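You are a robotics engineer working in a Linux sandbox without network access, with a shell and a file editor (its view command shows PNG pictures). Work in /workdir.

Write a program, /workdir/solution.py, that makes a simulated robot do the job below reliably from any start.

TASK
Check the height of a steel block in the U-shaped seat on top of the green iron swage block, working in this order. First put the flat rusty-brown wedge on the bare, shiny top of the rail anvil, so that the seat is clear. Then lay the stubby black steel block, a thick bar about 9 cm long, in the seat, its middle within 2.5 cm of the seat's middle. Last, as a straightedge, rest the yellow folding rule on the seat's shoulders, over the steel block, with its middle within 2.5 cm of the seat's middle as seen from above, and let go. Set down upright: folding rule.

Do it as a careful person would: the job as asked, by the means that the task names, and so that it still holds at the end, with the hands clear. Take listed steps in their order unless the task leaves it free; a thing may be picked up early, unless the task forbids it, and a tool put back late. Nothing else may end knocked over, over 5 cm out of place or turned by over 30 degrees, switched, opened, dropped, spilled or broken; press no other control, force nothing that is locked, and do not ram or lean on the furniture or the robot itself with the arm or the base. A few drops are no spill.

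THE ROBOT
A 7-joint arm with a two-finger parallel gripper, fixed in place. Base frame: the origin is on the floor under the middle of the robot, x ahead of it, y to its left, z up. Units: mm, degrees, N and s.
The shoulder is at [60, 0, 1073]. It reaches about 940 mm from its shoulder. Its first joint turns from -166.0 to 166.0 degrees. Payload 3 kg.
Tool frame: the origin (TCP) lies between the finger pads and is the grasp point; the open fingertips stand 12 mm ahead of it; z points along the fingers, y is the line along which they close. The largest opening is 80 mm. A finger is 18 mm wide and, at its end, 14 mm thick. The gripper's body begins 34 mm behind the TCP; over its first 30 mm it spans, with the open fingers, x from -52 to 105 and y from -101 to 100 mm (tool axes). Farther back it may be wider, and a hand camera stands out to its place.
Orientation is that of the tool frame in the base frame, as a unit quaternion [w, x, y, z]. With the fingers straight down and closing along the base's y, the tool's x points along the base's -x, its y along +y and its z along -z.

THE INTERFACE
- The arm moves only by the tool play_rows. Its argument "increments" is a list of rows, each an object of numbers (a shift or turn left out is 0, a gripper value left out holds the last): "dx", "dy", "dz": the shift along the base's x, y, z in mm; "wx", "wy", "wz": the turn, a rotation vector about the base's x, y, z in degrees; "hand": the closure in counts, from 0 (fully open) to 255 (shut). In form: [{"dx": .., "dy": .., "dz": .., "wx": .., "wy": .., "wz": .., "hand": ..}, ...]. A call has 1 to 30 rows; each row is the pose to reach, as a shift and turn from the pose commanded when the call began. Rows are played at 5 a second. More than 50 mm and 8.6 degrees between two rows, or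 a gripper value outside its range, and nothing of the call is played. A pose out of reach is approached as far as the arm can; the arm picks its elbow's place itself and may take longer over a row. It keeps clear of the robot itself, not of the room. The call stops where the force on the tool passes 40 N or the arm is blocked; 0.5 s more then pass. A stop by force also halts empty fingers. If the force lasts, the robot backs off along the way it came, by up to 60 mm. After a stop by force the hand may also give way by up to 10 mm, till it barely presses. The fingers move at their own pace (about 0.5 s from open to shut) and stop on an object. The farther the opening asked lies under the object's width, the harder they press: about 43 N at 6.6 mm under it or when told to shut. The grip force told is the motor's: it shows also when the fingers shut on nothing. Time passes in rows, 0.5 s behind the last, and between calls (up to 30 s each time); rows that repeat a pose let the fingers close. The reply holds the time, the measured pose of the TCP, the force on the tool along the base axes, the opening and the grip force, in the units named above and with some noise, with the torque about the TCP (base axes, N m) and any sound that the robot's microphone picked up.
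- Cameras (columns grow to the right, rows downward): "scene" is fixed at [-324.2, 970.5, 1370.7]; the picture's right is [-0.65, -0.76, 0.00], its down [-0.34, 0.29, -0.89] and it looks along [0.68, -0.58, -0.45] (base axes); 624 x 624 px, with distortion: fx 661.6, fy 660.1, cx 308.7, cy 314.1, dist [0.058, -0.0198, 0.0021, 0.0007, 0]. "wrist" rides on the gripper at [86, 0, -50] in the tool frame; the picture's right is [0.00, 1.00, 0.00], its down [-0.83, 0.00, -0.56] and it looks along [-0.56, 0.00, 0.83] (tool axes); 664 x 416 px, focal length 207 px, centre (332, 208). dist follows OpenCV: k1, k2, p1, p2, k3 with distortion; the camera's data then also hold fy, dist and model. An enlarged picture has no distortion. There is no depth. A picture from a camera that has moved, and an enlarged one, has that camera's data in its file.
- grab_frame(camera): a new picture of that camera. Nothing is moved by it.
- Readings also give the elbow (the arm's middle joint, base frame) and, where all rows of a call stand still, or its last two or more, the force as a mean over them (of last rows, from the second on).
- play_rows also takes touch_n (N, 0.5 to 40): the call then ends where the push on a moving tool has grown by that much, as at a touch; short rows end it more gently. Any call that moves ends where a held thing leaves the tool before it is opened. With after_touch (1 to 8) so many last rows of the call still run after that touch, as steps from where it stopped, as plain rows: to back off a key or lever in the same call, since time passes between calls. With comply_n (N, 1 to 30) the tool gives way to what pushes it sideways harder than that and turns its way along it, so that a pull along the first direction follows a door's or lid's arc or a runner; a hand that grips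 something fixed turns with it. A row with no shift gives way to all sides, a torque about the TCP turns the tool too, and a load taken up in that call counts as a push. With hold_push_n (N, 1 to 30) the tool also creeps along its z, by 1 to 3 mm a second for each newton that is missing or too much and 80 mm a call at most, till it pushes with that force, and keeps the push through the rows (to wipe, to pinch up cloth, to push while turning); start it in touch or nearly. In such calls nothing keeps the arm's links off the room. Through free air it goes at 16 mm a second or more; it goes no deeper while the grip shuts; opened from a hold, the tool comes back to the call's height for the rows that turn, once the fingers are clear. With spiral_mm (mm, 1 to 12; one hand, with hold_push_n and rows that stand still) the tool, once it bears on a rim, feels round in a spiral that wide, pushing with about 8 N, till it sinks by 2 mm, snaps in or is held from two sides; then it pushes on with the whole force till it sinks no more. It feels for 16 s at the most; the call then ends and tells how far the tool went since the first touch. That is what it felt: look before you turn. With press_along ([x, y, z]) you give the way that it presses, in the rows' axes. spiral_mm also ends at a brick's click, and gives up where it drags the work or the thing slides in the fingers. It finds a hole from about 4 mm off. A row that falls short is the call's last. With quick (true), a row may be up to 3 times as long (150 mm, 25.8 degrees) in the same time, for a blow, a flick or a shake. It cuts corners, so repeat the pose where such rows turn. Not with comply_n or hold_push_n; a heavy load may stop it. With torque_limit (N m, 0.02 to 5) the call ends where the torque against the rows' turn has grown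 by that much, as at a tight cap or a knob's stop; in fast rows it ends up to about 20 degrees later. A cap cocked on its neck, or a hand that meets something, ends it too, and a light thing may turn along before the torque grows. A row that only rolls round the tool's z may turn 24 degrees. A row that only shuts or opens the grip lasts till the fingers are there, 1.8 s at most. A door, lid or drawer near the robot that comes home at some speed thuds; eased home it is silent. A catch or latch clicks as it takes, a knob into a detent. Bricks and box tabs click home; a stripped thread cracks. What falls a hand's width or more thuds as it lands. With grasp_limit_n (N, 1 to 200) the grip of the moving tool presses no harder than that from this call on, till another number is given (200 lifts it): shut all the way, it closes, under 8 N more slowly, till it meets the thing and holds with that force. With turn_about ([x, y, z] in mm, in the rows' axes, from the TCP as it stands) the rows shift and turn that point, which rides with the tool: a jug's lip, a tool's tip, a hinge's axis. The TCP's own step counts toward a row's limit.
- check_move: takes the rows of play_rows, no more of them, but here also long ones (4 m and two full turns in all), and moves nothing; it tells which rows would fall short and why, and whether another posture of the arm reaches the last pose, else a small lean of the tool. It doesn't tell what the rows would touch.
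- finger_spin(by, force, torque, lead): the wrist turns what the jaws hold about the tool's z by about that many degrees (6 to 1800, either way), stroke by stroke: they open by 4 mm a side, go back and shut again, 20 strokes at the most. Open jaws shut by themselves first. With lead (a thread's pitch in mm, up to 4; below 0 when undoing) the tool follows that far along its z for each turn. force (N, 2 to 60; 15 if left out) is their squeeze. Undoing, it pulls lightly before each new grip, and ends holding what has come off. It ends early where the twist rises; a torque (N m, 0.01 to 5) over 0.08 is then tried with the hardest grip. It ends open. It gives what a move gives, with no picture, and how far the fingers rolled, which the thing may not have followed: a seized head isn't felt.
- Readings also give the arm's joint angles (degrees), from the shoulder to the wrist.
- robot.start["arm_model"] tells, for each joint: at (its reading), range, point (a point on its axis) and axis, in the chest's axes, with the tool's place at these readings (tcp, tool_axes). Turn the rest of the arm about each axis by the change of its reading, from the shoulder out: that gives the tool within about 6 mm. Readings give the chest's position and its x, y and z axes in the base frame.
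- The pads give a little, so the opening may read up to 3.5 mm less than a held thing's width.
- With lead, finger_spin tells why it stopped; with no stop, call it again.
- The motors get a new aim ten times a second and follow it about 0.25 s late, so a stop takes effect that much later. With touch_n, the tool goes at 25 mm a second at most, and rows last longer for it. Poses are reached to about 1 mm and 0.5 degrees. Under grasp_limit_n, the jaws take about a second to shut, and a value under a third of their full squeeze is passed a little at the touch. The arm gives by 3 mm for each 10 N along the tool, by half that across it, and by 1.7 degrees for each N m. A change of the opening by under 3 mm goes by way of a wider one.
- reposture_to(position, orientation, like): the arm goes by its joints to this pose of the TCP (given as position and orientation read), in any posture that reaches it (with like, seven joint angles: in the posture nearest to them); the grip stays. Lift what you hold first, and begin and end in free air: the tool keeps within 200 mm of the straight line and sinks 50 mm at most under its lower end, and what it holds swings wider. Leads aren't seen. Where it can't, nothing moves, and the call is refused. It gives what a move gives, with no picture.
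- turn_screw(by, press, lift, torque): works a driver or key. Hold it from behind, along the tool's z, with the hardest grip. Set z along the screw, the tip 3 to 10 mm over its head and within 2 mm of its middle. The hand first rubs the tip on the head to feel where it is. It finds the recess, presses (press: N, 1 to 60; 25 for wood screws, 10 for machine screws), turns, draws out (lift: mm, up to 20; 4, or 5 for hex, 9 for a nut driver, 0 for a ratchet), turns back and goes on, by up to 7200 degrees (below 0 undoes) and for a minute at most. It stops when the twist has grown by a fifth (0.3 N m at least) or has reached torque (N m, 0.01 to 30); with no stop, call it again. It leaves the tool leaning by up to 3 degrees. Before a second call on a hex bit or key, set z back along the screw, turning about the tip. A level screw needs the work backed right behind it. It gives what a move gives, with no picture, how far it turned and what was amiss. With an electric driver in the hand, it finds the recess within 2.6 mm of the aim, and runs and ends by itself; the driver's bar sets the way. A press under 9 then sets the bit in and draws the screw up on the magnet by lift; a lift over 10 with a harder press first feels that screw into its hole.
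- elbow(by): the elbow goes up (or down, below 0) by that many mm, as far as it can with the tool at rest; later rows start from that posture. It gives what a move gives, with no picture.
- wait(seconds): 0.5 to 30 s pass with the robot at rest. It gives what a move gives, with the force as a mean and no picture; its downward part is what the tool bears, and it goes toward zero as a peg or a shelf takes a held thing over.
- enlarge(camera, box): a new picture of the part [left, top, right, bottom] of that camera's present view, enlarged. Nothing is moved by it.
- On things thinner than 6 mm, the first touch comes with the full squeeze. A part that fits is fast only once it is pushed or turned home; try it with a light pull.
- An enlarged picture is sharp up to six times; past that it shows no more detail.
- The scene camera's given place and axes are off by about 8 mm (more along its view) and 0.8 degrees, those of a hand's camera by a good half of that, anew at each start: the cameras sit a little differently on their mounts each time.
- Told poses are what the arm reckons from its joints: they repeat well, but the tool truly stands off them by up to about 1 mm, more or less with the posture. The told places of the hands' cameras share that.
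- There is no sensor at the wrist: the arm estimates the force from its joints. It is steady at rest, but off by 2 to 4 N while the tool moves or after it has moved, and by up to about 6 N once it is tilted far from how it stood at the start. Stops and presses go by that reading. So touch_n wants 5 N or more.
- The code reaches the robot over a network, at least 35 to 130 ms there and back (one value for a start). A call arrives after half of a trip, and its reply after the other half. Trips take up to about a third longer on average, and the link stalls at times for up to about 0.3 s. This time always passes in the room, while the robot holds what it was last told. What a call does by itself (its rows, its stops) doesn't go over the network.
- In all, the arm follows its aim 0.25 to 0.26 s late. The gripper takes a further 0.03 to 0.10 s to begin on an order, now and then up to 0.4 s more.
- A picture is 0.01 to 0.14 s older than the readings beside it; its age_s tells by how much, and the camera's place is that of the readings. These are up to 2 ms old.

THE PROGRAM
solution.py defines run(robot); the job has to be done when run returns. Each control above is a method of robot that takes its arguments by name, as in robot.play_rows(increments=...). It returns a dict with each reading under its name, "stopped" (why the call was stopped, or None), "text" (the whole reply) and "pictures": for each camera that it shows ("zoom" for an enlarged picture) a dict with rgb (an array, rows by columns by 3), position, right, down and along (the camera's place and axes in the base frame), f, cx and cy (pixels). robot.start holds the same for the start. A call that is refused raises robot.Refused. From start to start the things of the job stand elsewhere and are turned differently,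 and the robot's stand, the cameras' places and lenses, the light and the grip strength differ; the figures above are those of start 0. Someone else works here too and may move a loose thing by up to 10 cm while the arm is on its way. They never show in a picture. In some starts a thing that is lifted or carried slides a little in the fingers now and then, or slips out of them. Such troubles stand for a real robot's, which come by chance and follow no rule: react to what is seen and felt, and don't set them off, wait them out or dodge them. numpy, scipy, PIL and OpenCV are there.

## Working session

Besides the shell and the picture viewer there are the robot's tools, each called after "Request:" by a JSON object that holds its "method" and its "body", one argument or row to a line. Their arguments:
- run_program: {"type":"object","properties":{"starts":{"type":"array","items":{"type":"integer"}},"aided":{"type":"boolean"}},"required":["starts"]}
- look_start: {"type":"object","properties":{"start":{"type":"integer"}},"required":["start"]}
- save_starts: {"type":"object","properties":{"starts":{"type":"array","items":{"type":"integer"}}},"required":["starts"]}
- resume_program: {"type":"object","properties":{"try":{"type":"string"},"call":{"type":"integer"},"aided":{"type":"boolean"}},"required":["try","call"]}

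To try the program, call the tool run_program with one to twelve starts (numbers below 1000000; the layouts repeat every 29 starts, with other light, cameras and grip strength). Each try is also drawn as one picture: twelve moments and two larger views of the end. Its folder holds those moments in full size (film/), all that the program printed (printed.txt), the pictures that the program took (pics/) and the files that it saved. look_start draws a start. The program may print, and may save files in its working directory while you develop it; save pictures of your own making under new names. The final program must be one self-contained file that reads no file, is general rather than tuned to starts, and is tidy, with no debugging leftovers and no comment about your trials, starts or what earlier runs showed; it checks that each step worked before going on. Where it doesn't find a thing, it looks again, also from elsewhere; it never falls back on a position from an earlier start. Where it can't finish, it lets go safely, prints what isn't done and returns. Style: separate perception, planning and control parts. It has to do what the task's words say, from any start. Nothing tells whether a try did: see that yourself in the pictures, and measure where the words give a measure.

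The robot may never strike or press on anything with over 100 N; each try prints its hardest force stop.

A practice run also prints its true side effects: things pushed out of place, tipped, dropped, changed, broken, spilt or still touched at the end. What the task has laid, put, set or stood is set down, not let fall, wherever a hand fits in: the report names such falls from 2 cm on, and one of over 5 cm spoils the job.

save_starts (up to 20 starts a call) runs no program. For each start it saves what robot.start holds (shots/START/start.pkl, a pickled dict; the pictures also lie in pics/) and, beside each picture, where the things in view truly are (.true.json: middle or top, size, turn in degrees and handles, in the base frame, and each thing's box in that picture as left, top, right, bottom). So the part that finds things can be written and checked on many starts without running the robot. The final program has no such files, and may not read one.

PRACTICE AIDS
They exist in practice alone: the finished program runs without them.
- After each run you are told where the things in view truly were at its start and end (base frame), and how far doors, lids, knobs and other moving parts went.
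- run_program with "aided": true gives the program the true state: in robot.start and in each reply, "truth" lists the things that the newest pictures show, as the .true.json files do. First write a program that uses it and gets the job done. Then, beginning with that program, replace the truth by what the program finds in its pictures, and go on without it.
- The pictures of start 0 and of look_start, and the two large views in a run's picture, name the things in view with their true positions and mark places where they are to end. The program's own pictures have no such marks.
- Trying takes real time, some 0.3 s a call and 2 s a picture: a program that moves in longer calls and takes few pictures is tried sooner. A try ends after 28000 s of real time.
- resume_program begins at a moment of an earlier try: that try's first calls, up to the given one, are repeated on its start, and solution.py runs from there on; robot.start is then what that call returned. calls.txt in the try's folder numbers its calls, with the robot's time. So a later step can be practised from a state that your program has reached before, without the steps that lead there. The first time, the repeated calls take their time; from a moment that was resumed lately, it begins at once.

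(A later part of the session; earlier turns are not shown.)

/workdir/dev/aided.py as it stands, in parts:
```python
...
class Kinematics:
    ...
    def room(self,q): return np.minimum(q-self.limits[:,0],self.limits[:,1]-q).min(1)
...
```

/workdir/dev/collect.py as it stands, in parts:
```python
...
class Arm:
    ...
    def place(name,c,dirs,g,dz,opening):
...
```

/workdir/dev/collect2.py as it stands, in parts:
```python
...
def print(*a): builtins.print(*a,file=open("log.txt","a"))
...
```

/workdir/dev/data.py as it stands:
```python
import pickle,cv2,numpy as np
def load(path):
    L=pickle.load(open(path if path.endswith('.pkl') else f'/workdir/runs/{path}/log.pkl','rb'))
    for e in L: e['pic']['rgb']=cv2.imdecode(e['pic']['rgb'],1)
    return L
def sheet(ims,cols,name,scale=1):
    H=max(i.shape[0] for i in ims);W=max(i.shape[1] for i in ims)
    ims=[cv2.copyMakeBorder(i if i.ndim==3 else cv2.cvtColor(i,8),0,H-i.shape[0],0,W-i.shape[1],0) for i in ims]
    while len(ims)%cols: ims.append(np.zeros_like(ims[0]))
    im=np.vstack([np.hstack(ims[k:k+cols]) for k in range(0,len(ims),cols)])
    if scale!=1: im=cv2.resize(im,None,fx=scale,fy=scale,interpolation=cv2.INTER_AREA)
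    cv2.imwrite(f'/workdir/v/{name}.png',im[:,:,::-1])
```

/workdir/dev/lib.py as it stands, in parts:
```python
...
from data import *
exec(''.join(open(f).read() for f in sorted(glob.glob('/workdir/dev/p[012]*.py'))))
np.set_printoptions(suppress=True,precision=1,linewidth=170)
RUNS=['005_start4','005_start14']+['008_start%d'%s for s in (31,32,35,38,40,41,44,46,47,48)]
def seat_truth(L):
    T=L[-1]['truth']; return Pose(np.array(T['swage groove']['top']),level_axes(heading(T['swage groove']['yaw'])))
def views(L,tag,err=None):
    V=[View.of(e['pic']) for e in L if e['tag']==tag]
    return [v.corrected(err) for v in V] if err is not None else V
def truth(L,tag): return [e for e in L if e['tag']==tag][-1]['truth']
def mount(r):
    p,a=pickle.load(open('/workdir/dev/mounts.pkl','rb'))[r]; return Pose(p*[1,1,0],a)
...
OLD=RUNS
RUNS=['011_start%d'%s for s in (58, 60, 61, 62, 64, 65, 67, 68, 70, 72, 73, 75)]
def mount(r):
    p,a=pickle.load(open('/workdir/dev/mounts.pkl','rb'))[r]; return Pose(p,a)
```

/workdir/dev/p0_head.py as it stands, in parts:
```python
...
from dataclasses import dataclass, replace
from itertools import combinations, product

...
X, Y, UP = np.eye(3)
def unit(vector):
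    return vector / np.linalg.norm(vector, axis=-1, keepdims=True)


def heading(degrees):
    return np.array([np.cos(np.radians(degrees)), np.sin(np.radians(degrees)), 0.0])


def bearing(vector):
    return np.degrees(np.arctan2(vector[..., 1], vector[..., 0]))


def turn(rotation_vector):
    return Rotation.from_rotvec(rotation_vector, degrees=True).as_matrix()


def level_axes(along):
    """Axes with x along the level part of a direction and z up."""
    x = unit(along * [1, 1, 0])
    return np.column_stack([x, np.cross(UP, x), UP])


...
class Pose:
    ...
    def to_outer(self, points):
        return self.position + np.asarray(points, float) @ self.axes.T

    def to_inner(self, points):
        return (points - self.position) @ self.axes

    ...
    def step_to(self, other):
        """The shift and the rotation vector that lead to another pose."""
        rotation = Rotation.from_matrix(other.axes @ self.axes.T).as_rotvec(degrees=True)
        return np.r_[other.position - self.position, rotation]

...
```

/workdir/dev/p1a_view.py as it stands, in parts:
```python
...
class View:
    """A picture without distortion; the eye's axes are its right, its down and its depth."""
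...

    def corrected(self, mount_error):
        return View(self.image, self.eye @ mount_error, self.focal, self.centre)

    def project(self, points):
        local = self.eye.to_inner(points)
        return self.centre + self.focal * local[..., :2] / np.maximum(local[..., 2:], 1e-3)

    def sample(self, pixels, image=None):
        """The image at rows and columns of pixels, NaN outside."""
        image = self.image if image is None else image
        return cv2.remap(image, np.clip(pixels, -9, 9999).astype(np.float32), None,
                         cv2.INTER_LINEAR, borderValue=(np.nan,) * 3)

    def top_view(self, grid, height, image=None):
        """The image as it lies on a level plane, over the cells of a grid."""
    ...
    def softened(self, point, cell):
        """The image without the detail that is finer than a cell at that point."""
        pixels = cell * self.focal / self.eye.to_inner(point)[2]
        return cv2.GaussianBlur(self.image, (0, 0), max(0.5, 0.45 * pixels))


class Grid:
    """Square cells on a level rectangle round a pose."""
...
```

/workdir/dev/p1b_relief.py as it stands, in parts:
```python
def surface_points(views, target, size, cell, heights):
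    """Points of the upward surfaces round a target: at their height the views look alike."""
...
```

```bash
cd /workdir && cat > /tmp/a.py <<'E'
exec(open('/workdir/dev/lib.py').read())
Q=[]
for r in RUNS:
    L=load(r); S=seat_truth(L); e=mount(r)
    for tag,c,size,cell in (('block',S.position,420,1.5),('wedge',S.position,160,0.7),('anvil',S.to_outer([220,0,-140]),340,1.5)):
        Q.append(S.to_inner(surface_points(views(L,tag,e),c,size,cell,np.arange(690 if cell>1 else 900,1050,1.0))))
Q=np.vstack(Q); pickle.dump(Q,open('/tmp/Q.pkl','wb'))
def hist(q,a,b,ra,rb,k):
    H=np.histogram2d(q[:,b],q[:,a],bins=[np.arange(rb[0],rb[1]+.1,1.0)+.01,np.arange(ra[0],ra[1]+.1,1.0)+.01])[0][::-1]
    im=cv2.cvtColor(cv2.resize(np.clip(np.log1p(H)*45,0,255).astype(np.uint8),None,fx=k,fy=k,interpolation=0),8)
    for x in range(-400,400,20): 
        if ra[0]<=x<ra[1]: cv2.line(im,(int((x-ra[0])*k),0),(int((x-ra[0])*k),2000),(60,0,0),1); cv2.putText(im,str(x),(int((x-ra[0])*k),12),0,0.35,(255,255,0))
        if rb[0]<=x<rb[1]: cv2.line(im,(0,int((rb[1]-x)*k)),(3000,int((rb[1]-x)*k)),(60,0,0),1); cv2.putText(im,str(x),(0,int((rb[1]-x)*k)),0,0.35,(255,255,0))
    return im
a=hist(Q[abs(Q[:,1])<20],0,2,(-220,360),(-160,50),2.5)
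w=Q[:,:2]@heading(43+90)[:2]
b=hist(Q[(abs(Q[:,1])<20)&(abs(w)>16)],0,2,(-70,70),(-30,45),5)
c=hist(Q[(Q[:,0]>-170)&(Q[:,0]<330)],1,2,(-170,170),(-300,-100),2)
cv2.imwrite('v/a.png',np.vstack([a,cv2.copyMakeBorder(np.hstack([b,c[:b.shape[0]]]),0,0,0,a.shape[1]-b.shape[1]-c.shape[1],0)])[:,:,::-1])
q=Q[(abs(Q[:,1])<20)&(abs(w)>16)&(Q[:,2]>-20)&(Q[:,2]<32)]
print([(x,np.median(q[abs(q[:,0]-x)<1,2]).round(1).item()) for x in range(-50,51,4) if (abs(q[:,0]-x)<1).sum()>30])
q=Q[(abs(Q[:,1])<20)&(Q[:,2]>-160)&(Q[:,2]<10)&(abs(Q[:,0])>42)]
print([(x,np.median(q[abs(q[:,0]-x)<2,2]).round(0).item()) for x in range(-200,340,8) if (abs(q[:,0]-x)<2).sum()>30])
E
python3 /tmp/a.py
```

```text
[(-50, 4.0), (-46, 23.0), (-42, 25.0), (-38, 28.0), (-34, 29.0), (-30, 28.0), (-26, 22.0), (-22, 14.0), (-18, 11.0), (-14, 5.0), (-10, 2.0), (-6, 0.0), (10, 4.0), (14, 6.0), (18, 10.0), (22, 28.0), (26, 30.0), (30, 31.0), (34, 30.0), (38, 28.0)]
[(-200, -155.0), (-192, -148.0), (-184, -144.0), (-176, -137.0), (-168, -128.0), (-160, -116.0), (-152, -111.0), (-144, -108.0), (-136, -108.0), (-128, -108.0), (-120, -108.0), (-112, -107.0), (-104, -105.0), (-96, -102.0), (-88, -96.0), (-80, -82.0), (-72, -63.0), (-64, -41.0), (-56, -21.0), (-48, -37.0), (48, -78.0), (56, -99.0), (64, -102.0), (72, -102.0), (80, -103.0), (88, -103.0), (96, -103.0), (104, -103.0), (112, -106.0), (120, -139.0), (128, -138.0), (136, -139.0), (144, -139.0), (152, -139.0), (160, -140.0), (168, -140.0), (176, -140.0), (184, -140.0), (192, -140.0), (200, -140.0), (208, -140.0), (216, -140.0), (224, -139.0), (232, -139.0), (240, -140.0), (248, -141.0), (256, -140.0), (264, -140.0), (272, -140.0), (280, -140.0), (288, -140.0), (296, -140.0), (304, -140.0), (312, -140.0), (320, -141.0)]
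```

View /workdir/v/a.png

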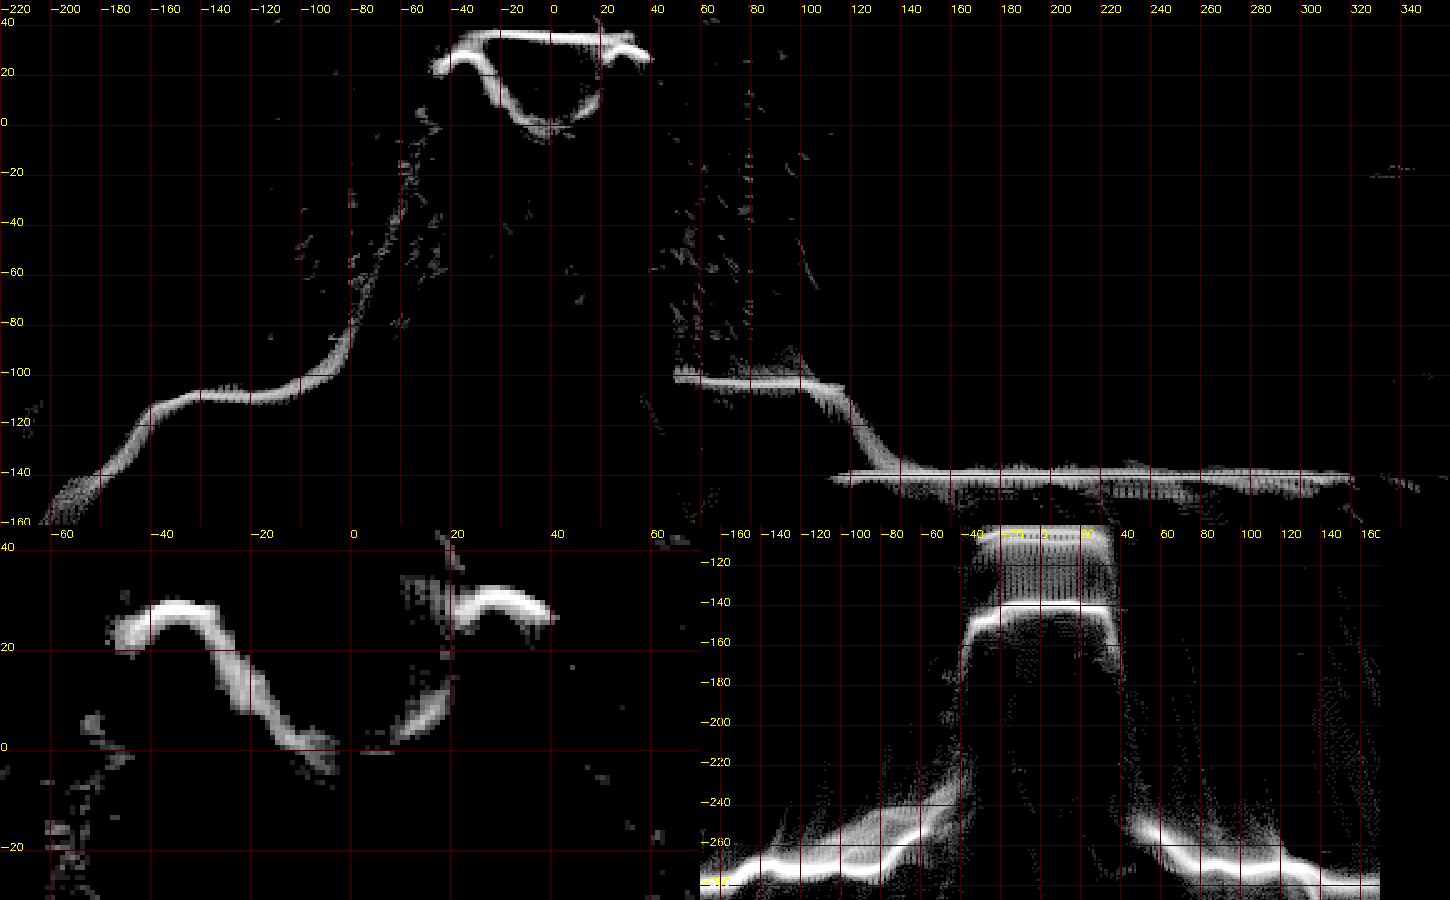

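```bash
cd /workdir && cat > dev/p1c_block.py <<'E'
def greenness(colours):
    red, green, blue = np.moveaxis(np.log(colours + 10), -1, 0)
    return np.clip((green - red - 0.12) / 0.15, 0, 1) * np.clip((green - blue) / 0.08, 0, 1)


def balanced(view):
    """The view's image without its colour cast."""
    cast = np.median((view.image + 10) / (view.image.mean(2, keepdims=True) + 10), (0, 1))
    return view.image / cast


def green_places(views, shoulder):
    """Places within reach that look green from several sides, the likeliest first."""
    steps = np.arange(-880, 881, 20.0)
    cells = np.stack(np.meshgrid(steps, steps, np.arange(-360, 61, 20.0)), -1).reshape(-1, 3)
    distance = np.linalg.norm(cells[:, :2], axis=1)
    cells = shoulder + cells[(distance > 280) & (distance < 880)]
    shares = []
    for view in views:
        sums = cv2.integral(greenness(balanced(view)).astype(np.float32))
        pixels, depth = view.project(cells), view.eye.to_inner(cells)[:, 2]
        size = np.array(view.image.shape[1::-1])
        half = view.focal * 55 / np.maximum(depth, 100)[:, None]
        (left, top), (right, bottom) = (np.clip(pixels + side * half, 0, size).astype(int).T
                                        for side in (-1, 1))
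        green = sums[bottom, right] - sums[top, right] - sums[bottom, left] + sums[top, left]
        seen = (depth > 100) & (pixels > 0).all(1) & (pixels < size).all(1)
        share = np.sqrt(np.abs(green) / np.maximum(1, (right - left) * (bottom - top)))
        shares.append(np.where(seen, share, np.nan))
    shares = np.array(shares)
    seen = np.isfinite(shares).sum(0)
    votes = np.exp(np.nansum(np.log(shares + 0.03), 0) / np.maximum(seen, 1)) * np.sqrt(seen)
    votes[seen < 2] = 0
    places = []
    while len(places) < 3 and votes.max() > 0.15:
        places.append(cells[votes.argmax()])
        votes[np.linalg.norm(cells - places[-1], axis=1) < 200] = 0
    return places


class Block:
    """The swage block. Its pose is the seat's lowest middle, x toward the rail's bare end."""

    SECTION = np.array([
        (-155, -140), (-155, -109), (-112, -107), (-92, -100), (-80, -82), (-62, -35), (-48, 18),
        (-42, 26), (-35, 29), (-29, 26), (-22, 13), (-13, 3), (-2, -1), (10, 3), (18, 11),
        (22, 26), (29, 31), (38, 28), (44, 18), (48, -95), (56, -101), (113, -104), (113, -140)])
    WIDTH = 53
    SHOULDERS, FEET, SOLE = 30, -105, -140
    MARGIN = 250

    def __init__(self, pose):
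        self.pose = pose

    @staticmethod
    @cache
    def section_distances():
        inside = cv2.fillPoly(np.zeros((2 * Block.MARGIN,) * 2, np.uint8),
                              [Block.SECTION[:, ::-1] + Block.MARGIN], 1)
        return ndimage.distance_transform_edt(1 - inside) - ndimage.distance_transform_edt(inside)

    def gaps(self, points):
        """How far points lie outside the block's section, and how far off its middle plane."""
        x, y, z = np.moveaxis(self.pose.to_inner(points), -1, 0)
        return ndimage.map_coordinates(self.section_distances(), np.array([x, z]) + self.MARGIN,
                                       order=1, mode="nearest") + 0.5, np.abs(y)

    def distance(self, points):
        outside, aside = self.gaps(points)
        aside = aside - self.WIDTH / 2
        return (np.hypot(np.maximum(outside, 0), np.maximum(aside, 0))
                + np.minimum(np.maximum(outside, aside), 0))

    def support(self, points, tolerance):
        """For each point, how well it lies on the block's upper side."""
        outside, aside = self.gaps(points)
        return np.exp(-0.5 * (outside / tolerance) ** 2 - (aside / (26 + tolerance)) ** 4)


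def find_block(views, place):
    """The block near a place, or None."""
    points = surface_points(views, place, 440, 1.5, place[2] + np.arange(-160, 170, 1.5))
    if len(points) < 1000:
        return None
    points = points[::3]
    crowd = cKDTree(points).query_ball_point(points, 25, return_length=True)
    if crowd.max() < 120:
        return None
    crest = points[crowd >= 120, 2].max()
    top = np.median(points[(crowd >= 120) & (points[:, 2] > crest - 50)], axis=0)

    def block_at(values):
        return Block(Pose(values[:3], level_axes(heading(values[3]))))

    def misfit(values, tolerance):
        return -block_at(values).support(points, tolerance).sum()

    guesses = [np.r_[top[:2], top[2] - 26, yaw] for yaw in range(0, 360, 8)]
    fits = []
    for values in sorted(guesses, key=lambda values: misfit(values, 8))[:8]:
        for tolerance in (5, 2):
            simplex = values + np.vstack([np.zeros(4), np.eye(4) * tolerance])
            values = minimize(misfit, values, (tolerance,), "Nelder-Mead",
                              options={"initial_simplex": simplex, "xatol": 0.1, "fatol": 0.5}).x
        fits.append(values)
    block = block_at(min(fits, key=lambda values: misfit(values, 2)))
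    along = block.pose.to_inner(points)[block.support(points, 2) > 0.4, 0]
    parts = np.histogram(along, [-155, -60, -10, 45, 113])[0]
    block.parts = parts
    return block if parts[1:3].min() > 40 and parts[[0, 3]].sum() > 80 else None


E
sed -i 's/^from itertools import/from functools import cache\nfrom itertools import/' dev/p0_head.py
cat > /tmp/a.py <<'E'
exec(open('/workdir/dev/lib.py').read())
for r in RUNS+OLD:
    L=load(r); S=seat_truth(L); e=mount(r); new=r in RUNS
    V=views(L,'scene')+views(L,'sweep') if new else views(L,'start:scene')+views(L,'sweep:raw')
    t=time.time(); pl=green_places(V,np.array([60,0,1073.]))
    out=[r,[S.to_inner(p).round().astype(int).tolist() for p in pl]]
    if new:
      for V in (views(L,'block',e)[1:],views(L,'block',e)[1:]+views(L,'calib',e)):
        b=find_block(V,pl[0]); out+=[S.step_to(b.pose)[5].round(1),S.to_inner(b.pose.position),b.parts]
    print(*out,round(time.time()-t,1))
E
python3 /tmp/a.py
```

```text
Traceback (most recent call last):
  File "/tmp/a.py", line 9, in <module>
    b=find_block(V,pl[0]); out+=[S.step_to(b.pose)[5].round(1),S.to_inner(b.pose.position),b.parts]
                                           ^^^^^^
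AttributeError: 'NoneType' object has no attribute 'pose'
```

```bash
cd /workdir && cat > /tmp/a.py <<'E'
exec(open('/workdir/dev/lib.py').read().replace("for f in sorted(glob.glob('/workdir/dev/p[012]*.py'))))","for f in sorted(glob.glob('/workdir/dev/p[012]*.py'))).replace('parts[1:3].min() > 40 and parts[[0, 3]].sum() > 80','True'))"))
for r in RUNS+OLD:
    L=load(r); S=seat_truth(L); e=mount(r); new=r in RUNS
    V=views(L,'scene')+views(L,'sweep') if new else views(L,'start:scene')+views(L,'sweep:raw')
    t=time.time(); pl=green_places(V,np.array([60,0,1073.]))
    out=[r,[S.to_inner(p).round().astype(int).tolist() for p in pl]]
    if new:
      for V in (views(L,'block',e)[1:],views(L,'block',e)[1:]+views(L,'calib',e)):
        b=find_block(V,pl[0]); out+=[S.step_to(b.pose)[5].round(1),S.to_inner(b.pose.position),b.parts] if b else [None]
    print(*out,round(time.time()-t,1))
E
python3 /tmp/a.py
```

```text
011_start58 [[-54, 23, -112], [-905, 313, -272], [-938, 514, -272]] 0.1 [1.6 2.6 0.3] [459 147  65  99] 1.3 [ 2.   5.7 -0.1] [450 117  40  48] 4.6
011_start60 [[-15, -18, -152], [-215, -31, 148], [186, -4, -272]] 68.0 [-146.1  -17.4 -131.1] [379   0  69  15] 88.1 [-138.9  -51.  -138.6] [401   0  74  13] 5.3
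011_start61 [[-89, -10, -112], [-13, -113, -272], [111, 3, -152]] -0.2 [ 0.   3.8 -0.2] [460 141  73 157] 1.1 [1.5 5.  2.1] [417  82  27  83] 4.8
011_start62 [[-25, 12, -112], [-772, 378, -272], [175, -15, -172]] 0.9 [ 1.9  3.5 -1.2] [474 161  90 151] 0.1 [ 2.1  3.3 -1.2] [488 126  44  44] 4.9
011_start64 [[-35, 2, -92], [107, 57, -232], [114, 257, -152]] 0.5 [ 1.4  5.1 -0.7] [499 169  73  98] -0.5 [ 1.4  3.5 -1.9] [491 120  46  20] 3.9
011_start65 [[-20, -12, -112], [-320, -2, 148], [180, 1, -172]] 0.6 [0.1 4.5 0.7] [468 147  86 242] 0.2 [0.6 4.4 0.8] [469 117  53 157] 4.7
011_start67 [[-20, 6, -92], [-758, 652, -272], [-851, 835, -272]] 0.3 [ 1.3  4.4 -0.4] [469 157  79 163] 0.8 [ 1.1  4.5 -0.6] [446 123  77  91] 4.1
011_start68 [[-40, 6, -92], [-635, 728, -272], [-521, 564, -212]] 0.4 [1.2 3.2 0.2] [487 130  70 125] 1.2 [0.8 5.2 0.3] [450 118  63  78] 4.1
011_start70 [[-22, -13, -112], [-104, 74, -272], [-194, -92, 128]] -0.0 [0.7 2.4 0.4] [475 135  67 109] 0.2 [1.  3.4 0.4] [491 130  56   6] 4.9
011_start72 [[-28, -20, -112], [113, -24, -272], [95, 259, -92]] -0.4 [0.8 2.  0.4] [502 147  54  29] -0.6 [0.8 2.  0.4] [508 125  48   0] 5.1
011_start73 [[-25, 3, -92], [-948, 515, -272], [-789, 470, -152]] 0.8 [0.7 5.9 0.8] [473 141  63  84] 1.3 [ 0.9  6.7 -0.2] [502 110  33  41] 4.2
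011_start75 [[-25, -8, -112], [-789, 479, -272], [156, 26, -192]] -0.1 [ 0.6  2.5 -0.8] [444 151  78 122] -2.1 [ 0.7 -1.3 -1. ] [484 119  61  27] 4.9
005_start4 [[-25, 12, -152], [176, 25, -272], [-73, 334, -272]] 0.1
005_start14 [[-27, 7, -92], [99, -11, -252], [-140, 422, -232]] 0.1
008_start31 [[-802, 370, -272], [-34, 3, -112], [-814, 591, -252]] 0.1
008_start32 [[-49, 9, -72], [130, -18, -172], [-131, -48, -252]] 0.1
008_start35 [[-15, 2, -112], [-1245, -256, 68], [-774, 28, 148]] 0.1
008_start38 [[-40, 6, -92], [-579, 606, -272], [-132, 230, -152]] 0.1
008_start40 [[-28, 8, -92], [-114, -17, -272], [-271, -54, 148]] 0.1
008_start41 [[-63, 3, -92], [121, 11, -172], [-23, 341, -272]] 0.1
008_start44 [[-6, -18, -132], [194, -25, -272], [-144, 27, 68]] 0.1
008_start46 [[-25, 12, -112], [-810, 440, -272], [-966, 565, -272]] 0.1
008_start47 [[-25, 3, -92], [196, 15, -272], [-1132, -179, 68]] 0.1
008_start48 [[-828, 491, -272], [-25, 3, -132], [-755, 309, -212]] 0.1
```

```bash
cd /workdir && cat > /tmp/a.py <<'E'
exec(open('/workdir/dev/lib.py').read())
def med(tag,z,size,c,cell):
    ims=[]
    for r in RUNS:
        L=D[r]; S=seat_truth(L); g=Grid(S@Pose(np.array([c,0,0.]),np.eye(3)),size,cell)
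        ims+=[v.top_view(g,S.position[2]+z) for v in views(L,tag,mount(r))]
    im=np.clip(np.nan_to_num(np.nanmedian(ims,0))*1.5,0,255).astype(np.uint8)[::-1].copy()
    h,w=im.shape[:2]
    for y in (-30,-20,0,20,30): 
        for x in range(0,w,12): cv2.circle(im,(x,int(h//2-y/cell)),0,(255,255,0))
    for x in range(-200,400,20): cv2.putText(im,str(x),(int(w//2+(x-c)/cell),10),0,0.3,(255,255,0)); cv2.line(im,(int(w//2+(x-c)/cell),0),(int(w//2+(x-c)/cell),20),(255,255,0))
    return im
D={r:load(r) for r in RUNS}
sheet([med('wedge',27,(130,100),0,.2),med('wedge',3,(130,100),0,.2),med('block',-106,(325,100),-20,.5),med('anvil',-140,(325,100),220,.5)],2,'a')
E
python3 /tmp/a.py 2>/dev/null
```

```text
(no output)
```

View /workdir/v/a.png

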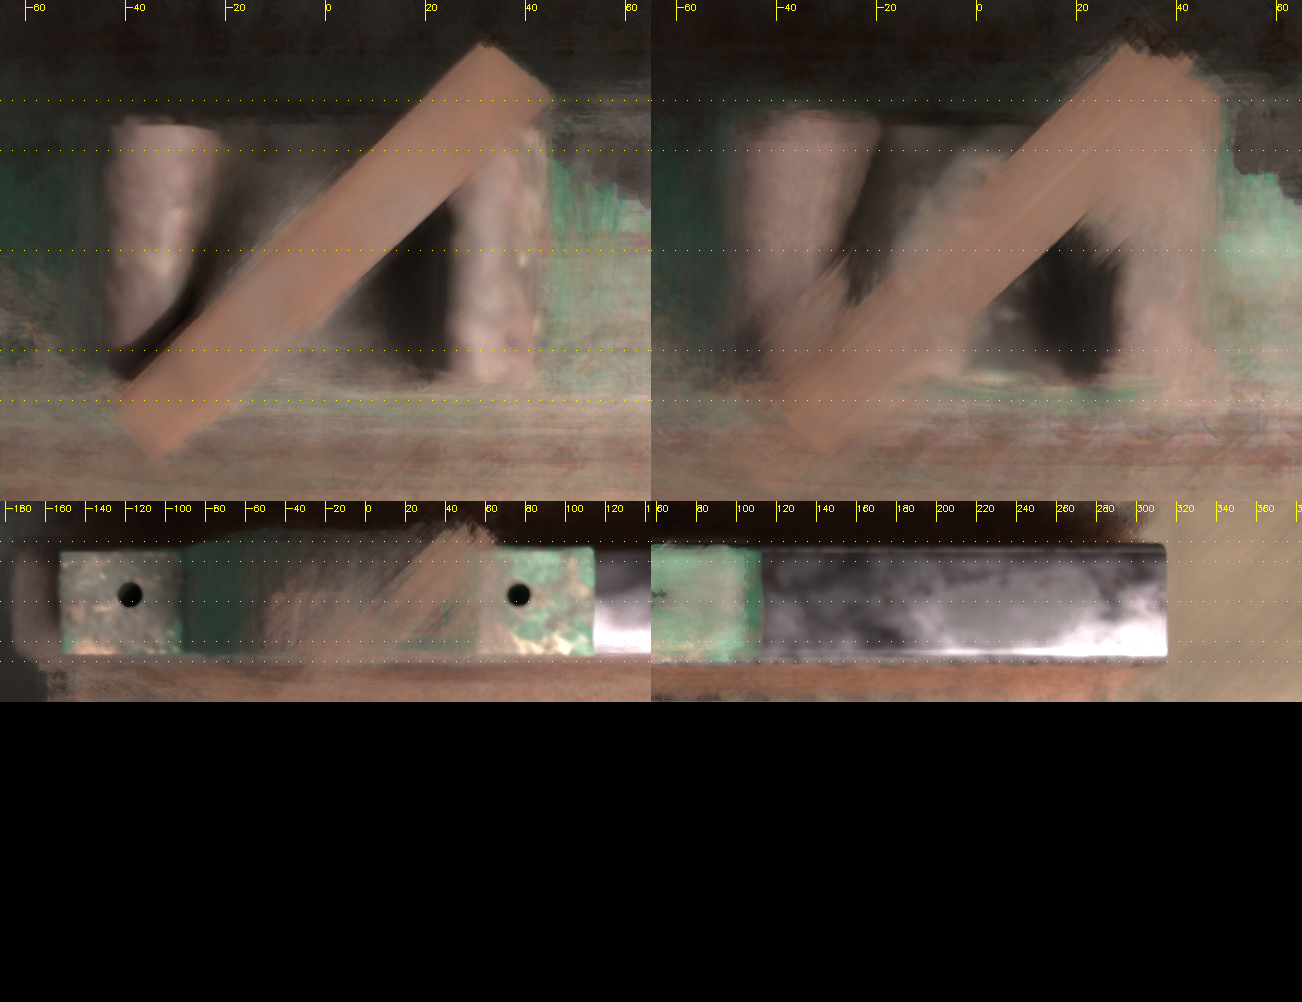

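```bash
cd /workdir && cat > /tmp/a.py <<'E'
exec(open('/workdir/dev/lib.py').read())
def col(V,T,top,w):
    g=Grid(Pose(np.array(T['centre']),level_axes(heading(T['yaw']))),(T['size'][0]*.8,w),1)
    return np.concatenate([v.top_view(g,T['centre'][2]+top).reshape(-1,3) for v in V])
def ch(c): 
    l=np.log(c+10); return np.c_[l[:,0]-l[:,1],l[:,1]-l[:,2],c.mean(1)]
for r in RUNS+OLD[5:8]:
    L=load(r); S=seat_truth(L); e=mount(r); T=L[1+len(L)//10]['truth'] if r in OLD else L[-1]['truth']; new=r in RUNS
    SW=views(L,'sweep' if new else 'sweep:raw'); im=np.concatenate([v.image.reshape(-1,3) for v in SW]); cast=np.median((im+10)/(im.mean(1,keepdims=True)+10),0)
    out=[r[-2:],'%.2f %.2f'%(np.log(cast[0]/cast[1]),np.log(cast[1]/cast[2]))]
    if not new: T=truth(L,'block:zoom')|{k:truth(L,t)[k] for k,t in(('stubby steel bar','bar:zoom'),('folding rule','rule:zoom'))}
    wood=dict(T['stubby steel bar']); wood['centre']=np.array(wood['centre'])+heading(wood['yaw'])*100*np.sign(heading(wood['yaw'])@(np.array(T['folding rule']['centre'])-wood['centre']))
    sh=dict(centre=S.to_outer([32,-8,28]),yaw=bearing(S.axes[:,1]),size=[30])
    for tag,t,top,w in (('wedge',T['rusty wedge'],2,10),('wedge',sh,0,8),('bar',T['stubby steel bar'],5,18),('bar',wood,-13,40),('rule',T['folding rule'],17,12)):
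        V=views(L,tag if new else {'wedge':'block'}.get(tag,tag)+':zoom',e)
        m=np.nanmedian(ch(col(V,t,top,w)/cast),0); out.append('| %5.2f %5.2f %3d'%tuple(m))
    print(*out)
E
echo "      cast     | wedge         | shoulder       | bar           | wood          | rule"; python3 /tmp/a.py
```

```text
      cast     | wedge         | shoulder       | bar           | wood          | rule
58 0.08 0.07 |  0.21  0.08  82 |  0.10  0.01  98 |  0.01 -0.07  52 |  0.10  0.10  87 |  0.07  0.81 165
60 0.02 0.07 |  0.21  0.07 102 |  0.10  0.00 123 | -0.01 -0.08  64 |  0.09  0.09 103 | -0.00  0.69 202
61 0.05 0.11 |  0.19  0.05  83 |  0.09 -0.02 100 | -0.02 -0.09  59 |  0.08  0.08  95 |  0.02  0.76 188
62 0.08 0.07 |  0.22  0.08  88 |  0.10  0.01 104 |  0.01 -0.07  48 |  0.10  0.10  89 |  0.05  0.68 167
64 0.07 0.09 |  0.21  0.07  77 |  0.10  0.00  92 |  0.00 -0.08  58 |  0.10  0.10  95 |  0.06  0.81 171
65 0.05 0.10 |  0.21  0.08  74 |  0.10  0.01  90 |  0.00 -0.07  49 |  0.10  0.10  80 |  0.07  0.81 158
67 0.05 0.04 |  0.19  0.04  89 |  0.08 -0.03 106 | -0.02 -0.11  56 |  0.07  0.06  96 |  0.03  0.71 189
68 0.06 0.10 |  0.20  0.06  81 |  0.09 -0.00  97 | -0.01 -0.08  54 |  0.09  0.09  90 |  0.05  0.76 170
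70 0.10 0.11 |  0.21  0.07  93 |  0.09 -0.00 111 | -0.00 -0.08  58 |  0.10  0.09  99 |  0.01  0.68 180
72 0.05 0.07 |  0.19  0.06  80 |  0.09 -0.01  97 | -0.01 -0.08  50 |  0.08  0.08  84 |  0.07  0.82 153
73 0.03 0.07 |  0.21  0.06  85 |  0.10 -0.00  99 | -0.00 -0.08  50 |  0.09  0.09  84 |  0.08  0.82 165
75 0.06 0.10 |  0.21  0.07  73 |  0.10  0.00  87 |  0.00 -0.08  47 |  0.10  0.09  80 |  0.08  0.81 152
38 -0.02 0.06 |  0.19  0.04  74 |  0.07 -0.02  86 | -0.03 -0.11  47 |  0.07  0.06  78 |  0.07  0.81 146
40 0.05 0.09 |  0.20  0.06  83 |  0.09 -0.00 101 | -0.01 -0.08  56 |  0.09  0.09  92 | -0.00  0.63 173
41 0.05 0.08 |  0.20  0.06  77 |  0.08 -0.01  98 | -0.01 -0.09  52 |  0.09  0.08  88 | -0.01  0.56 156
```

```bash
cd /workdir && python3 - <<'E'
s=open('dev/p1c_block.py').read()
a=s.index('def greenness'); b=s.index('class Block')
s='''def colour_cast(views):
    """The tint that light and camera give to the mostly grey room."""
    colours = np.concatenate([view.image.reshape(-1, 3) for view in views]) + 10
    return np.median(colours / colours.mean(1, keepdims=True), axis=0)


def hues(colours):
    """Red against green and green against blue, whatever the brightness."""
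    red, green, blue = np.moveaxis(np.log(colours + 6), -1, 0)
    return red - green, green - blue


def ramp(values, zero, one):
    return np.clip((values - zero) / (one - zero), 0, 1)


def greenness(colours):
    red, yellow = hues(colours)
    return ramp(red, -0.14, -0.3) * ramp(yellow, 0, 0.08)


def rustiness(colours):
    red, yellow = hues(colours)
    return ramp(red, 0.1, 0.18) * ramp(yellow, 0.3, 0.18)


def blackness(colours):
    red, yellow = hues(colours)
    return ramp(red + yellow, 0.1, 0) * ramp(red, -0.2, -0.1) * ramp(colours.mean(-1), 220, 110)


def yellowness(colours):
    red, yellow = hues(colours)
    return ramp(yellow, 0.2, 0.4) * ramp(red, 0.25, 0.15)


def coloured_places(views, shade, shoulder, radius):
    """Places within reach that show a colour from several sides, the likeliest first."""
    steps = np.arange(-960, 961, 20.0)
    offsets = np.stack(np.meshgrid(steps, steps, np.arange(-440, 101, 20.0)), -1)
    cells = shoulder + offsets
    logs, seen = np.zeros((2, *cells.shape[:3]))
    for view in views:
        sums = cv2.integral(shade(view.image).astype(np.float32))
        pixels, depth = view.project(cells), view.eye.to_inner(cells)[..., 2]
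        size = np.array(view.image.shape[1::-1])
        half = view.focal * radius / np.maximum(depth, 100)[..., None]
        (left, top), (right, bottom) = (
            np.moveaxis(np.clip(pixels + side * half, 0, size).astype(int), -1, 0)
            for side in (-1, 1))
        total = sums[bottom, right] - sums[top, right] - sums[bottom, left] + sums[top, left]
        share = np.abs(total) / np.maximum(1, (right - left) * (bottom - top))
        inside = (depth > 100) & (pixels > 0).all(-1) & (pixels < size).all(-1)
        logs += inside * np.log(np.sqrt(share) + 0.03)
        seen += inside
    votes = np.exp(logs / np.maximum(seen, 1)) * np.sqrt(seen) * (seen >= 2)
    distance = np.linalg.norm(offsets[..., :2], axis=-1)
    peaks = (votes == ndimage.maximum_filter(votes, 13)) & (votes > 0.15)
    peaks &= (distance > 250) & (distance < 940)
    peaks[..., [0, -1]] = False
    return list(cells[peaks][np.argsort(-votes[peaks])])


'''+s[b:]
s=s.replace('''    MARGIN = 250
''','''    BOLT_HOLES = np.array([(-118, 3, -108), (77, 3, -103)])
    MARGIN = 250
''')
s=s.replace("place[2] + np.arange(-160, 170, 1.5)","place[2] + np.arange(-140, 230, 1.5)")
a=s.index("    block.parts = parts")
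s=s[:a]+'''    if parts[1:3].min() < 20 or parts[[0, 3]].sum() < 80:
        return None
    return block


def dark_spot(views, point, diameter):
    """The middle of a dark disc within 12 mm of a point and at its height, or None."""
    grid = Grid(Pose(point, np.eye(3)), (24 + 2 * diameter,) * 2, 0.5)
    radii = np.hypot(*(np.indices((int(4 * diameter) | 1,) * 2) - 2 * diameter)) * grid.cell
    disc, ring = radii < diameter / 2 - 0.5, np.abs(radii - diameter / 2 - 2) < 1.5
    kernel = (ring / ring.sum() - disc / disc.sum()).astype(np.float32)
    contrasts = [cv2.matchTemplate(np.nan_to_num(view.top_view(grid, point[2]).mean(2)) ** 0.5,
                                   kernel, cv2.TM_CCORR) for view in views]
    contrast = np.sort(contrasts, axis=0)[-2:].mean(0)
    row, column = np.unravel_index(contrast.argmax(), contrast.shape)
    if contrast.max() < 3:
        return None
    return grid.points(column + len(kernel) // 2, row + len(kernel) // 2, point[2])


def aligned_on_holes(block, views):
    """The block, set exactly by the bolt holes in its feet, or None if they don't show."""
    holes = [dark_spot(views, hole, 12) for hole in block.pose.to_outer(Block.BOLT_HOLES)]
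    if any(hole is None for hole in holes):
        return None
    span = np.linalg.norm(holes[1] - holes[0]) - np.linalg.norm(np.diff(Block.BOLT_HOLES, axis=0))
    axes = level_axes(holes[1] - holes[0])
    position = np.mean(holes, axis=0) - axes @ Block.BOLT_HOLES.mean(0)
    return Block(Pose(position, axes)) if abs(span) < 4 else None


'''
open('dev/p1c_block.py','w').write(s)
s=open('dev/p1a_view.py').read()
s=s.replace('''    def corrected(self, mount_error):
        return View(self.image, self.eye @ mount_error, self.focal, self.centre)
''','''    def corrected(self, mount_error):
        return replace(self, eye=self.eye @ mount_error)

    def balanced(self, cast):
        return replace(self, image=self.image / cast)
''')
open('dev/p1a_view.py','w').write(s)
E
cat > dev/p1d_thing.py <<'E'
class Thing:
    """A long, convex thing: x runs along it and z points up when it is upright."""

    def __init__(self, name, size, shade, corners=None):
        self.name, self.size, self.shade = name, np.array(size, float), shade
        self.round = corners is not None
        self.corners = corners if self.round else np.array([*product((-0.5, 0.5), repeat=3)]) * size
        hull = ConvexHull(self.corners)
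        self.faces = hull.equations
        points, tangents, between = [], [], []
        for face, (triangle, neighbours) in enumerate(zip(hull.simplices, hull.neighbors)):
            for opposite, neighbour in enumerate(neighbours):
                if face < neighbour and self.faces[face, :3] @ self.faces[neighbour, :3] < 0.999:
                    start, end = self.corners[np.delete(triangle, opposite)]
                    spacing = self.size[0] / 24 if abs(end - start)[0] > 30 else 2.5
                    count = max(1, round(np.linalg.norm(end - start) / spacing))
                    points += [start + (end - start) * (i + 0.5) / count for i in range(count)]
                    tangents += [unit(end - start)] * count
                    between += [(face, neighbour)] * count
        self.points, self.tangents, self.between = map(np.array, (points, tangents, between))

    def edges_seen(self, eye):
        """Which of the points on its edges show as a line from a place in its own axes."""
        facing = (self.faces[:, :3] @ eye + self.faces[:, 3] > 0)[self.between]
        return facing.sum(1) == 1 if self.round else facing.any(1)

    def height(self, pose):
        return np.ptp(self.corners @ pose.axes[2])


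def barrel(rings):
    """The corners of a round bar, from the radius at some places along it."""
    return np.array([x * X + radius * np.roll(heading(angle), 1)
                     for x, radius in rings for angle in range(0, 360, 30)])


WEDGE = Thing("wedge", (100, 18, 6), rustiness)
BAR = Thing("steel block", (92, 25, 25), blackness,
            barrel([(-46, 10.5), (-38, 12.6), (38, 12.6), (46, 10.5)]))
RULE = Thing("folding rule", (235, 16.5, 34), yellowness)


def likely_poses(views, thing, target, radius, levels, count=6):
    """Poses in which the thing's outline and colour, lying on one of the levels, match best."""
    cell = max(1.0, radius / 130)
    grid = Grid(Pose(target, np.eye(3)), (2 * radius + thing.size[0],) * 2, cell)
    images = [view.softened(target, cell) for view in views]
    found = []
    for level, roll in product(levels, (0, 90) if thing is RULE else (0,)):
        width, height = thing.size[[2, 1]] if roll else thing.size[1:]
        plans = [view.top_view(grid, level + height * (0.5 if thing.round else 1), image)
                 for view, image in zip(views, images)]
        features = np.mean([plan_features(plan, thing.shade) for plan in plans], axis=0)
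        for yaw in np.arange(0, 180, 500 / thing.size[0]):
            for score, column, row in rectangles(features, yaw, thing.size[0] / cell, width / cell):
                axes = level_axes(heading(yaw)) @ turn(X * roll)
                found.append((score, Pose(grid.points(column, row, level + height / 2), axes)))
    poses = []
    for _, pose in sorted(found, key=lambda item: -item[0]):
        if len(poses) < count and all(np.linalg.norm(pose.position - other.position) > 8
                                      for other in poses):
            poses.append(pose)
    return poses


def plan_features(plan, shade):
    """For each cell the strength of an edge, as a vector at twice its angle, and the colour."""
    dx, dy = (cv2.Sobel(np.sqrt(plan), -1, *order, scale=1 / 4) for order in ((1, 0), (0, 1)))
    scale = (dx ** 2 + dy ** 2).sum(2) + 1
    return np.nan_to_num(np.dstack([(dx ** 2 - dy ** 2).sum(2) / scale,
                                    2 * (dx * dy).sum(2) / scale, shade(plan)]))


def rectangles(features, yaw, length, width):
    """Score, column and row of the two best places for a rectangle that is turned by yaw."""
    size = features.shape[:2]
    rotation = cv2.getRotationMatrix2D((size[0] // 2, size[0] // 2), yaw, 1)
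    turned = cv2.warpAffine(features, rotation, size)
    across = turned[..., :2] @ heading(2 * yaw)[:2].astype(np.float32)

    def pair(values, box, axis, apart):
        mean = cv2.blur(values, tuple(max(1, int(side)) | 1 for side in box))
        return [np.roll(mean, round(side * apart / 2), axis) for side in (-1, 1)]

    sides = pair(cv2.dilate(np.maximum(-across, 0), np.ones((3, 1))), (length, 1), 0, width)
    ends = pair(cv2.dilate(np.maximum(across, 0), np.ones((1, 3))), (1, width * 0.7), 1, length)
    colour = np.ascontiguousarray(turned[..., 2])
    inside = np.minimum(*pair(colour, (length * 0.45, width * 0.6), 1, length / 2))
    beyond = np.maximum(*pair(colour, (length * 0.1, width * 0.6), 1, length * 1.2))
    score = (inside * (1 - 0.6 * beyond) * np.sqrt(np.abs(sides[0] * sides[1]))
             * np.sqrt(np.abs((ends[0] + 0.1) * (ends[1] + 0.1))))
    for _ in range(2):
        _, best, _, place = cv2.minMaxLoc(score)
        cv2.circle(score, place, int(width), 0, -1)
        yield best, *(cv2.invertAffineTransform(rotation) @ (*place, 1))


def edge_evidence(view, thing, pose, spread):
    """Looks across the thing's edges, as a view would see them, for steps of colour.

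    Gives the edge points in view, their normals as pixels for a mm, the distances that were
    tried along these, and how clear a step lies at each."""
    seen = thing.edges_seen(pose.to_inner(view.eye.position))
    points = pose.to_outer(thing.points)
    pixels = view.project(points)
    seen &= (pixels > 3).all(1) & (pixels < np.array(view.image.shape[1::-1]) - 4).all(1)
    tangents = unit(view.project(points + thing.tangents @ pose.axes.T) - pixels + 1e-9)[seen]
    points, pixels = points[seen], pixels[seen]
    normals = tangents[:, ::-1] * [1, -1]
    normals *= np.sign((normals * (pixels - view.project(pose.position))).sum(1, keepdims=True))
    scale = view.focal / view.eye.to_inner(points)[:, 2:]
    distances = np.linspace(-3, 3, 25) * spread
    if not seen.any():
        return seen, normals, distances, np.zeros((0, len(distances)))
    reach = np.maximum(1.2, scale * spread / 4)

    def colours(shift):
        places = pixels[:, None] + (scale * distances + shift)[..., None] * normals[:, None]
        return np.mean([view.sample(places + slide * (reach * tangents)[:, None])
                        for slide in (-1.5, -0.5, 0.5, 1.5)], axis=0)

    step = np.nan_to_num(((colours(reach) ** 0.5 - colours(-reach) ** 0.5) ** 2).sum(2))
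    crest = step >= ndimage.maximum_filter1d(step, 5, axis=1)
    crest[:, [0, -1]] = False
    own = np.nan_to_num(thing.shade(colours(-2 * reach)))
    return seen, normals * scale, distances, crest * step / (step + 0.6) * (0.35 + 0.65 * own)


def fit_outline(views, thing, pose, freedom, spreads=(4, 3, 2, 1.5, 1, 0.7, 0.7)):
    """Moves a pose until the thing's edges lie on those in the views.

    The freedom tells how far it may be off: along and about the thing's own axes."""
    total = np.zeros(6)
    nudges = [Pose(step[:3], turn(step[3:])) for step in np.eye(6) * 0.1]
    for spread in np.repeat(spreads, 2):
        rows, wanted = [np.diag(1 / np.array(freedom, float))], [-total / freedom]
        for view in views:
            seen, normals, distances, clarity = edge_evidence(view, thing, pose, spread)
            weights = clarity * np.exp(-0.5 * (distances / spread) ** 2)
            offsets = weights @ distances / (weights.sum(1) + 1e-6)
            trust = 0.4 / spread * np.sqrt(weights.sum(1) / (weights.sum(1) + 0.3))
            pixels = view.project(pose.to_outer(thing.points[seen]))
            moves = [view.project((pose @ nudge).to_outer(thing.points[seen])) - pixels
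                     for nudge in nudges]
            slopes = 10 * (np.array(moves) * normals).sum(2) / (normals ** 2).sum(1)
            rows.append(slopes.T * trust[:, None])
            wanted.append(offsets * trust)
        step = np.linalg.lstsq(np.vstack(rows), np.concatenate(wanted), rcond=None)[0]
        pose, total = pose @ Pose(step[:3], turn(step[3:])), total + step
    return pose


def agreement(views, thing, pose):
    """From 0 to 1, how well the views show the thing's sides, ends and colour in that pose."""
    parts = []
    for view in views:
        spread = max(0.7, 0.8 * view.eye.to_inner(pose.position)[2] / view.focal)
        seen, _, distances, clarity = edge_evidence(view, thing, pose, spread)
        if seen.sum() < 20:
            continue
        clear = (clarity * np.exp(-0.5 * (distances / spread / 1.3) ** 2)).max(1)
        at_end = np.abs(thing.tangents[seen, 0]) < 0.5
        x, y = thing.points[seen, 0], thing.points[seen] @ pose.axes.T @ np.cross(UP, pose.axes[:, 0])
        groups = [~at_end & (y < 0), ~at_end & (y > 0), at_end & (x < 0), at_end & (x > 0)]
        inner = np.mgrid[-0.45:0.45:19j, -0.3:0.3:5j, 0:0:1j].T.reshape(1, -1, 3) * thing.size
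        colour = thing.shade(view.sample(view.project(pose.to_outer(inner))))
        parts.append([clear[group].sum() / max(1, group.sum()) for group in groups]
                     + [np.nan_to_num(colour).mean()])
    if not parts:
        return 0.0
    agreement.parts = np.mean(parts, axis=0)
    left, right, back, front, colour = np.mean(parts, axis=0)
    return colour ** 0.5 * (left * right) ** 0.3 * (back * front) ** 0.2


E
cat >> dev/lib.py <<'E'
def cast_of(L): return colour_cast(views(L,'sweep') or views(L,'sweep:raw'))
def bviews(L,tag,e):
    c=cast_of(L); return [v.balanced(c) for v in views(L,tag,e)]
NAME={'wedge':'rusty wedge','steel block':'stubby steel bar','folding rule':'folding rule'}
def perr(pose,t):
    F=Pose(np.array(t['centre']),level_axes(heading(t['yaw'])))
    return np.r_[F.to_inner(pose.position),(bearing(pose.axes[:,0])-t['yaw']+90)%180-90,np.degrees(np.arcsin(pose.axes[2,:2]))]
def overlay(v,thing,pose,crop=None):
    im=np.clip(v.image*1.3,0,255).astype(np.uint8)
    for p in v.project(pose.to_outer(thing.points[thing.edges_seen(pose.to_inner(v.eye.position))])): cv2.circle(im,tuple(int(round(x)) for x in p),1,(0,255,255),-1)
    return im
E
cat > /tmp/a.py <<'E'
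exec(open('/workdir/dev/lib.py').read())
for r in RUNS+OLD:
    L=load(r); S=seat_truth(L); e=mount(r); new=r in RUNS
    sc=views(L,'scene' if new else 'start:scene'); V=[sc[0].balanced(colour_cast(sc))]+bviews(L,'sweep' if new else 'sweep:raw',e)
    t=time.time(); pl=coloured_places(V,greenness,np.array([60,0,1073.]),55); yl=coloured_places(V,yellowness,np.array([60,0,1073.]),60)
    rule=np.array(truth(L,'anvil' if new else 'rule:zoom')['folding rule']['centre'])
    out=[r[-2:],[S.to_inner(p).round().astype(int).tolist() for p in pl[:2]],'Y',[(p-rule).round().astype(int).tolist() for p in yl[:2]]]
    if new:
        b=find_block(views(L,'block',e)[1:],pl[0]); b=aligned_on_holes(b,views(L,'block',e)[1:]+views(L,'calib',e)); out+=[S.step_to(b.pose)[5].round(1),S.to_inner(b.pose.position)] if b else [None]
    print(*out)
E
python3 /tmp/a.py
```

```text
58 [[-34, 22, -132], [-104, 325, -272]] Y [[59, -37, -29], [-901, -717, -69]] -0.1 [ 0.1 -0.1  0.3]
60 [[-34, 3, -112], [-215, -31, 148]] Y [[17, -16, -9], [-343, -196, 331]] 0.1 [-0.6 -0.1 -0.6]
61 [[-89, -10, -112], [-377, -220, -252]] Y [[-71, -73, -49], [569, 847, -69]] -0.0 [-2.1  0.2 -0.2]
62 [[-25, 12, -112], [-155, 297, -172]] Y [[8, 14, 11], [-712, 434, 91]] 0.1 [ 0.7 -0.9 -1.2]
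64 [[-15, 2, -112], [93, 238, -152]] Y [[59, -17, -9], [-561, 43, 151]] -0.1 [-0.1  0.5 -0.7]
65 [[-20, -12, -112], [-320, 18, 128]] Y [[53, 18, -29], [-427, -402, 391]] 0.0 [-1.   1.4  0.8]
67 [[-20, 6, -92], [-410, -281, -172]] Y [[38, 46, -29], [-662, 1306, -49]] 0.1 [-0.3 -0.3 -0.3]
68 [[-20, 6, -92], [-599, 626, -332]] Y [[39, 46, -29], [339, 706, 71]] 0.2 [-0.2  0.5  0.1]
70 [[-21, 15, -132], [-223, -91, 128]] Y [[10, 10, -9], [-270, 90, 371]] 0.1 [-1.2 -0.1  0.6]
72 [[-28, -20, -112], [95, 259, -92]] Y [[10, 60, -29], [-350, 0, 391]] -0.0 [-0.8  0.3  0.3]
73 [[-25, 3, -112], [-928, 515, -272]] Y [[-3, 14, 11], [-343, -186, 411]] 0.1 [-0.3  1.   0.8]
75 [[-25, -8, -112], [-487, -632, -252]] Y [[48, -6, -29], [-752, 474, 151]] -0.0 [-1.2 -1.  -0.7]
t4 [[-25, 12, -152], [-73, 334, -292]] Y [[8, -6, -9], [-232, -226, 311]]
14 [[-27, 7, -92], [-392, -305, -212]] Y [[30, 20, -29], [-210, 520, 191]]
31 [[-34, 3, -112], [-446, -323, -252]] Y [[-3, 24, -9], [-803, 704, -49]]
32 [[-29, 8, -72], [-255, -164, 48]] Y [[-31, 7, -9], [89, 267, 331]]
35 [[-15, 2, -112], [-755, 27, 168]] Y [[79, -17, -49], [239, -417, -69]]
38 [[-40, 6, -92], [-537, 664, -332]] Y [[19, 26, 11], [439, 806, 111]]
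40 [[-43, -6, -92], [-271, -54, 168]] Y [[30, -40, -29], [-590, -180, 351]]
41 [[-35, 2, -92], [200, 248, -152]] Y [[10, -10, -9], [-230, 130, 331]]
44 [[-25, 3, -92], [-304, 33, 148]] Y [[37, -6, -9], [-483, 54, 411]]
46 [[-25, 12, -112], [-351, -177, -152]] Y [[48, -26, -29], [-952, -626, -69]]
47 [[-26, -17, -92], [-304, 33, 148]] Y [[57, -6, -29], [-543, 234, 151]]
48 [[-25, 3, -132], [-372, -185, -172]] Y [[37, -6, -29], [-203, -146, 231]]
```

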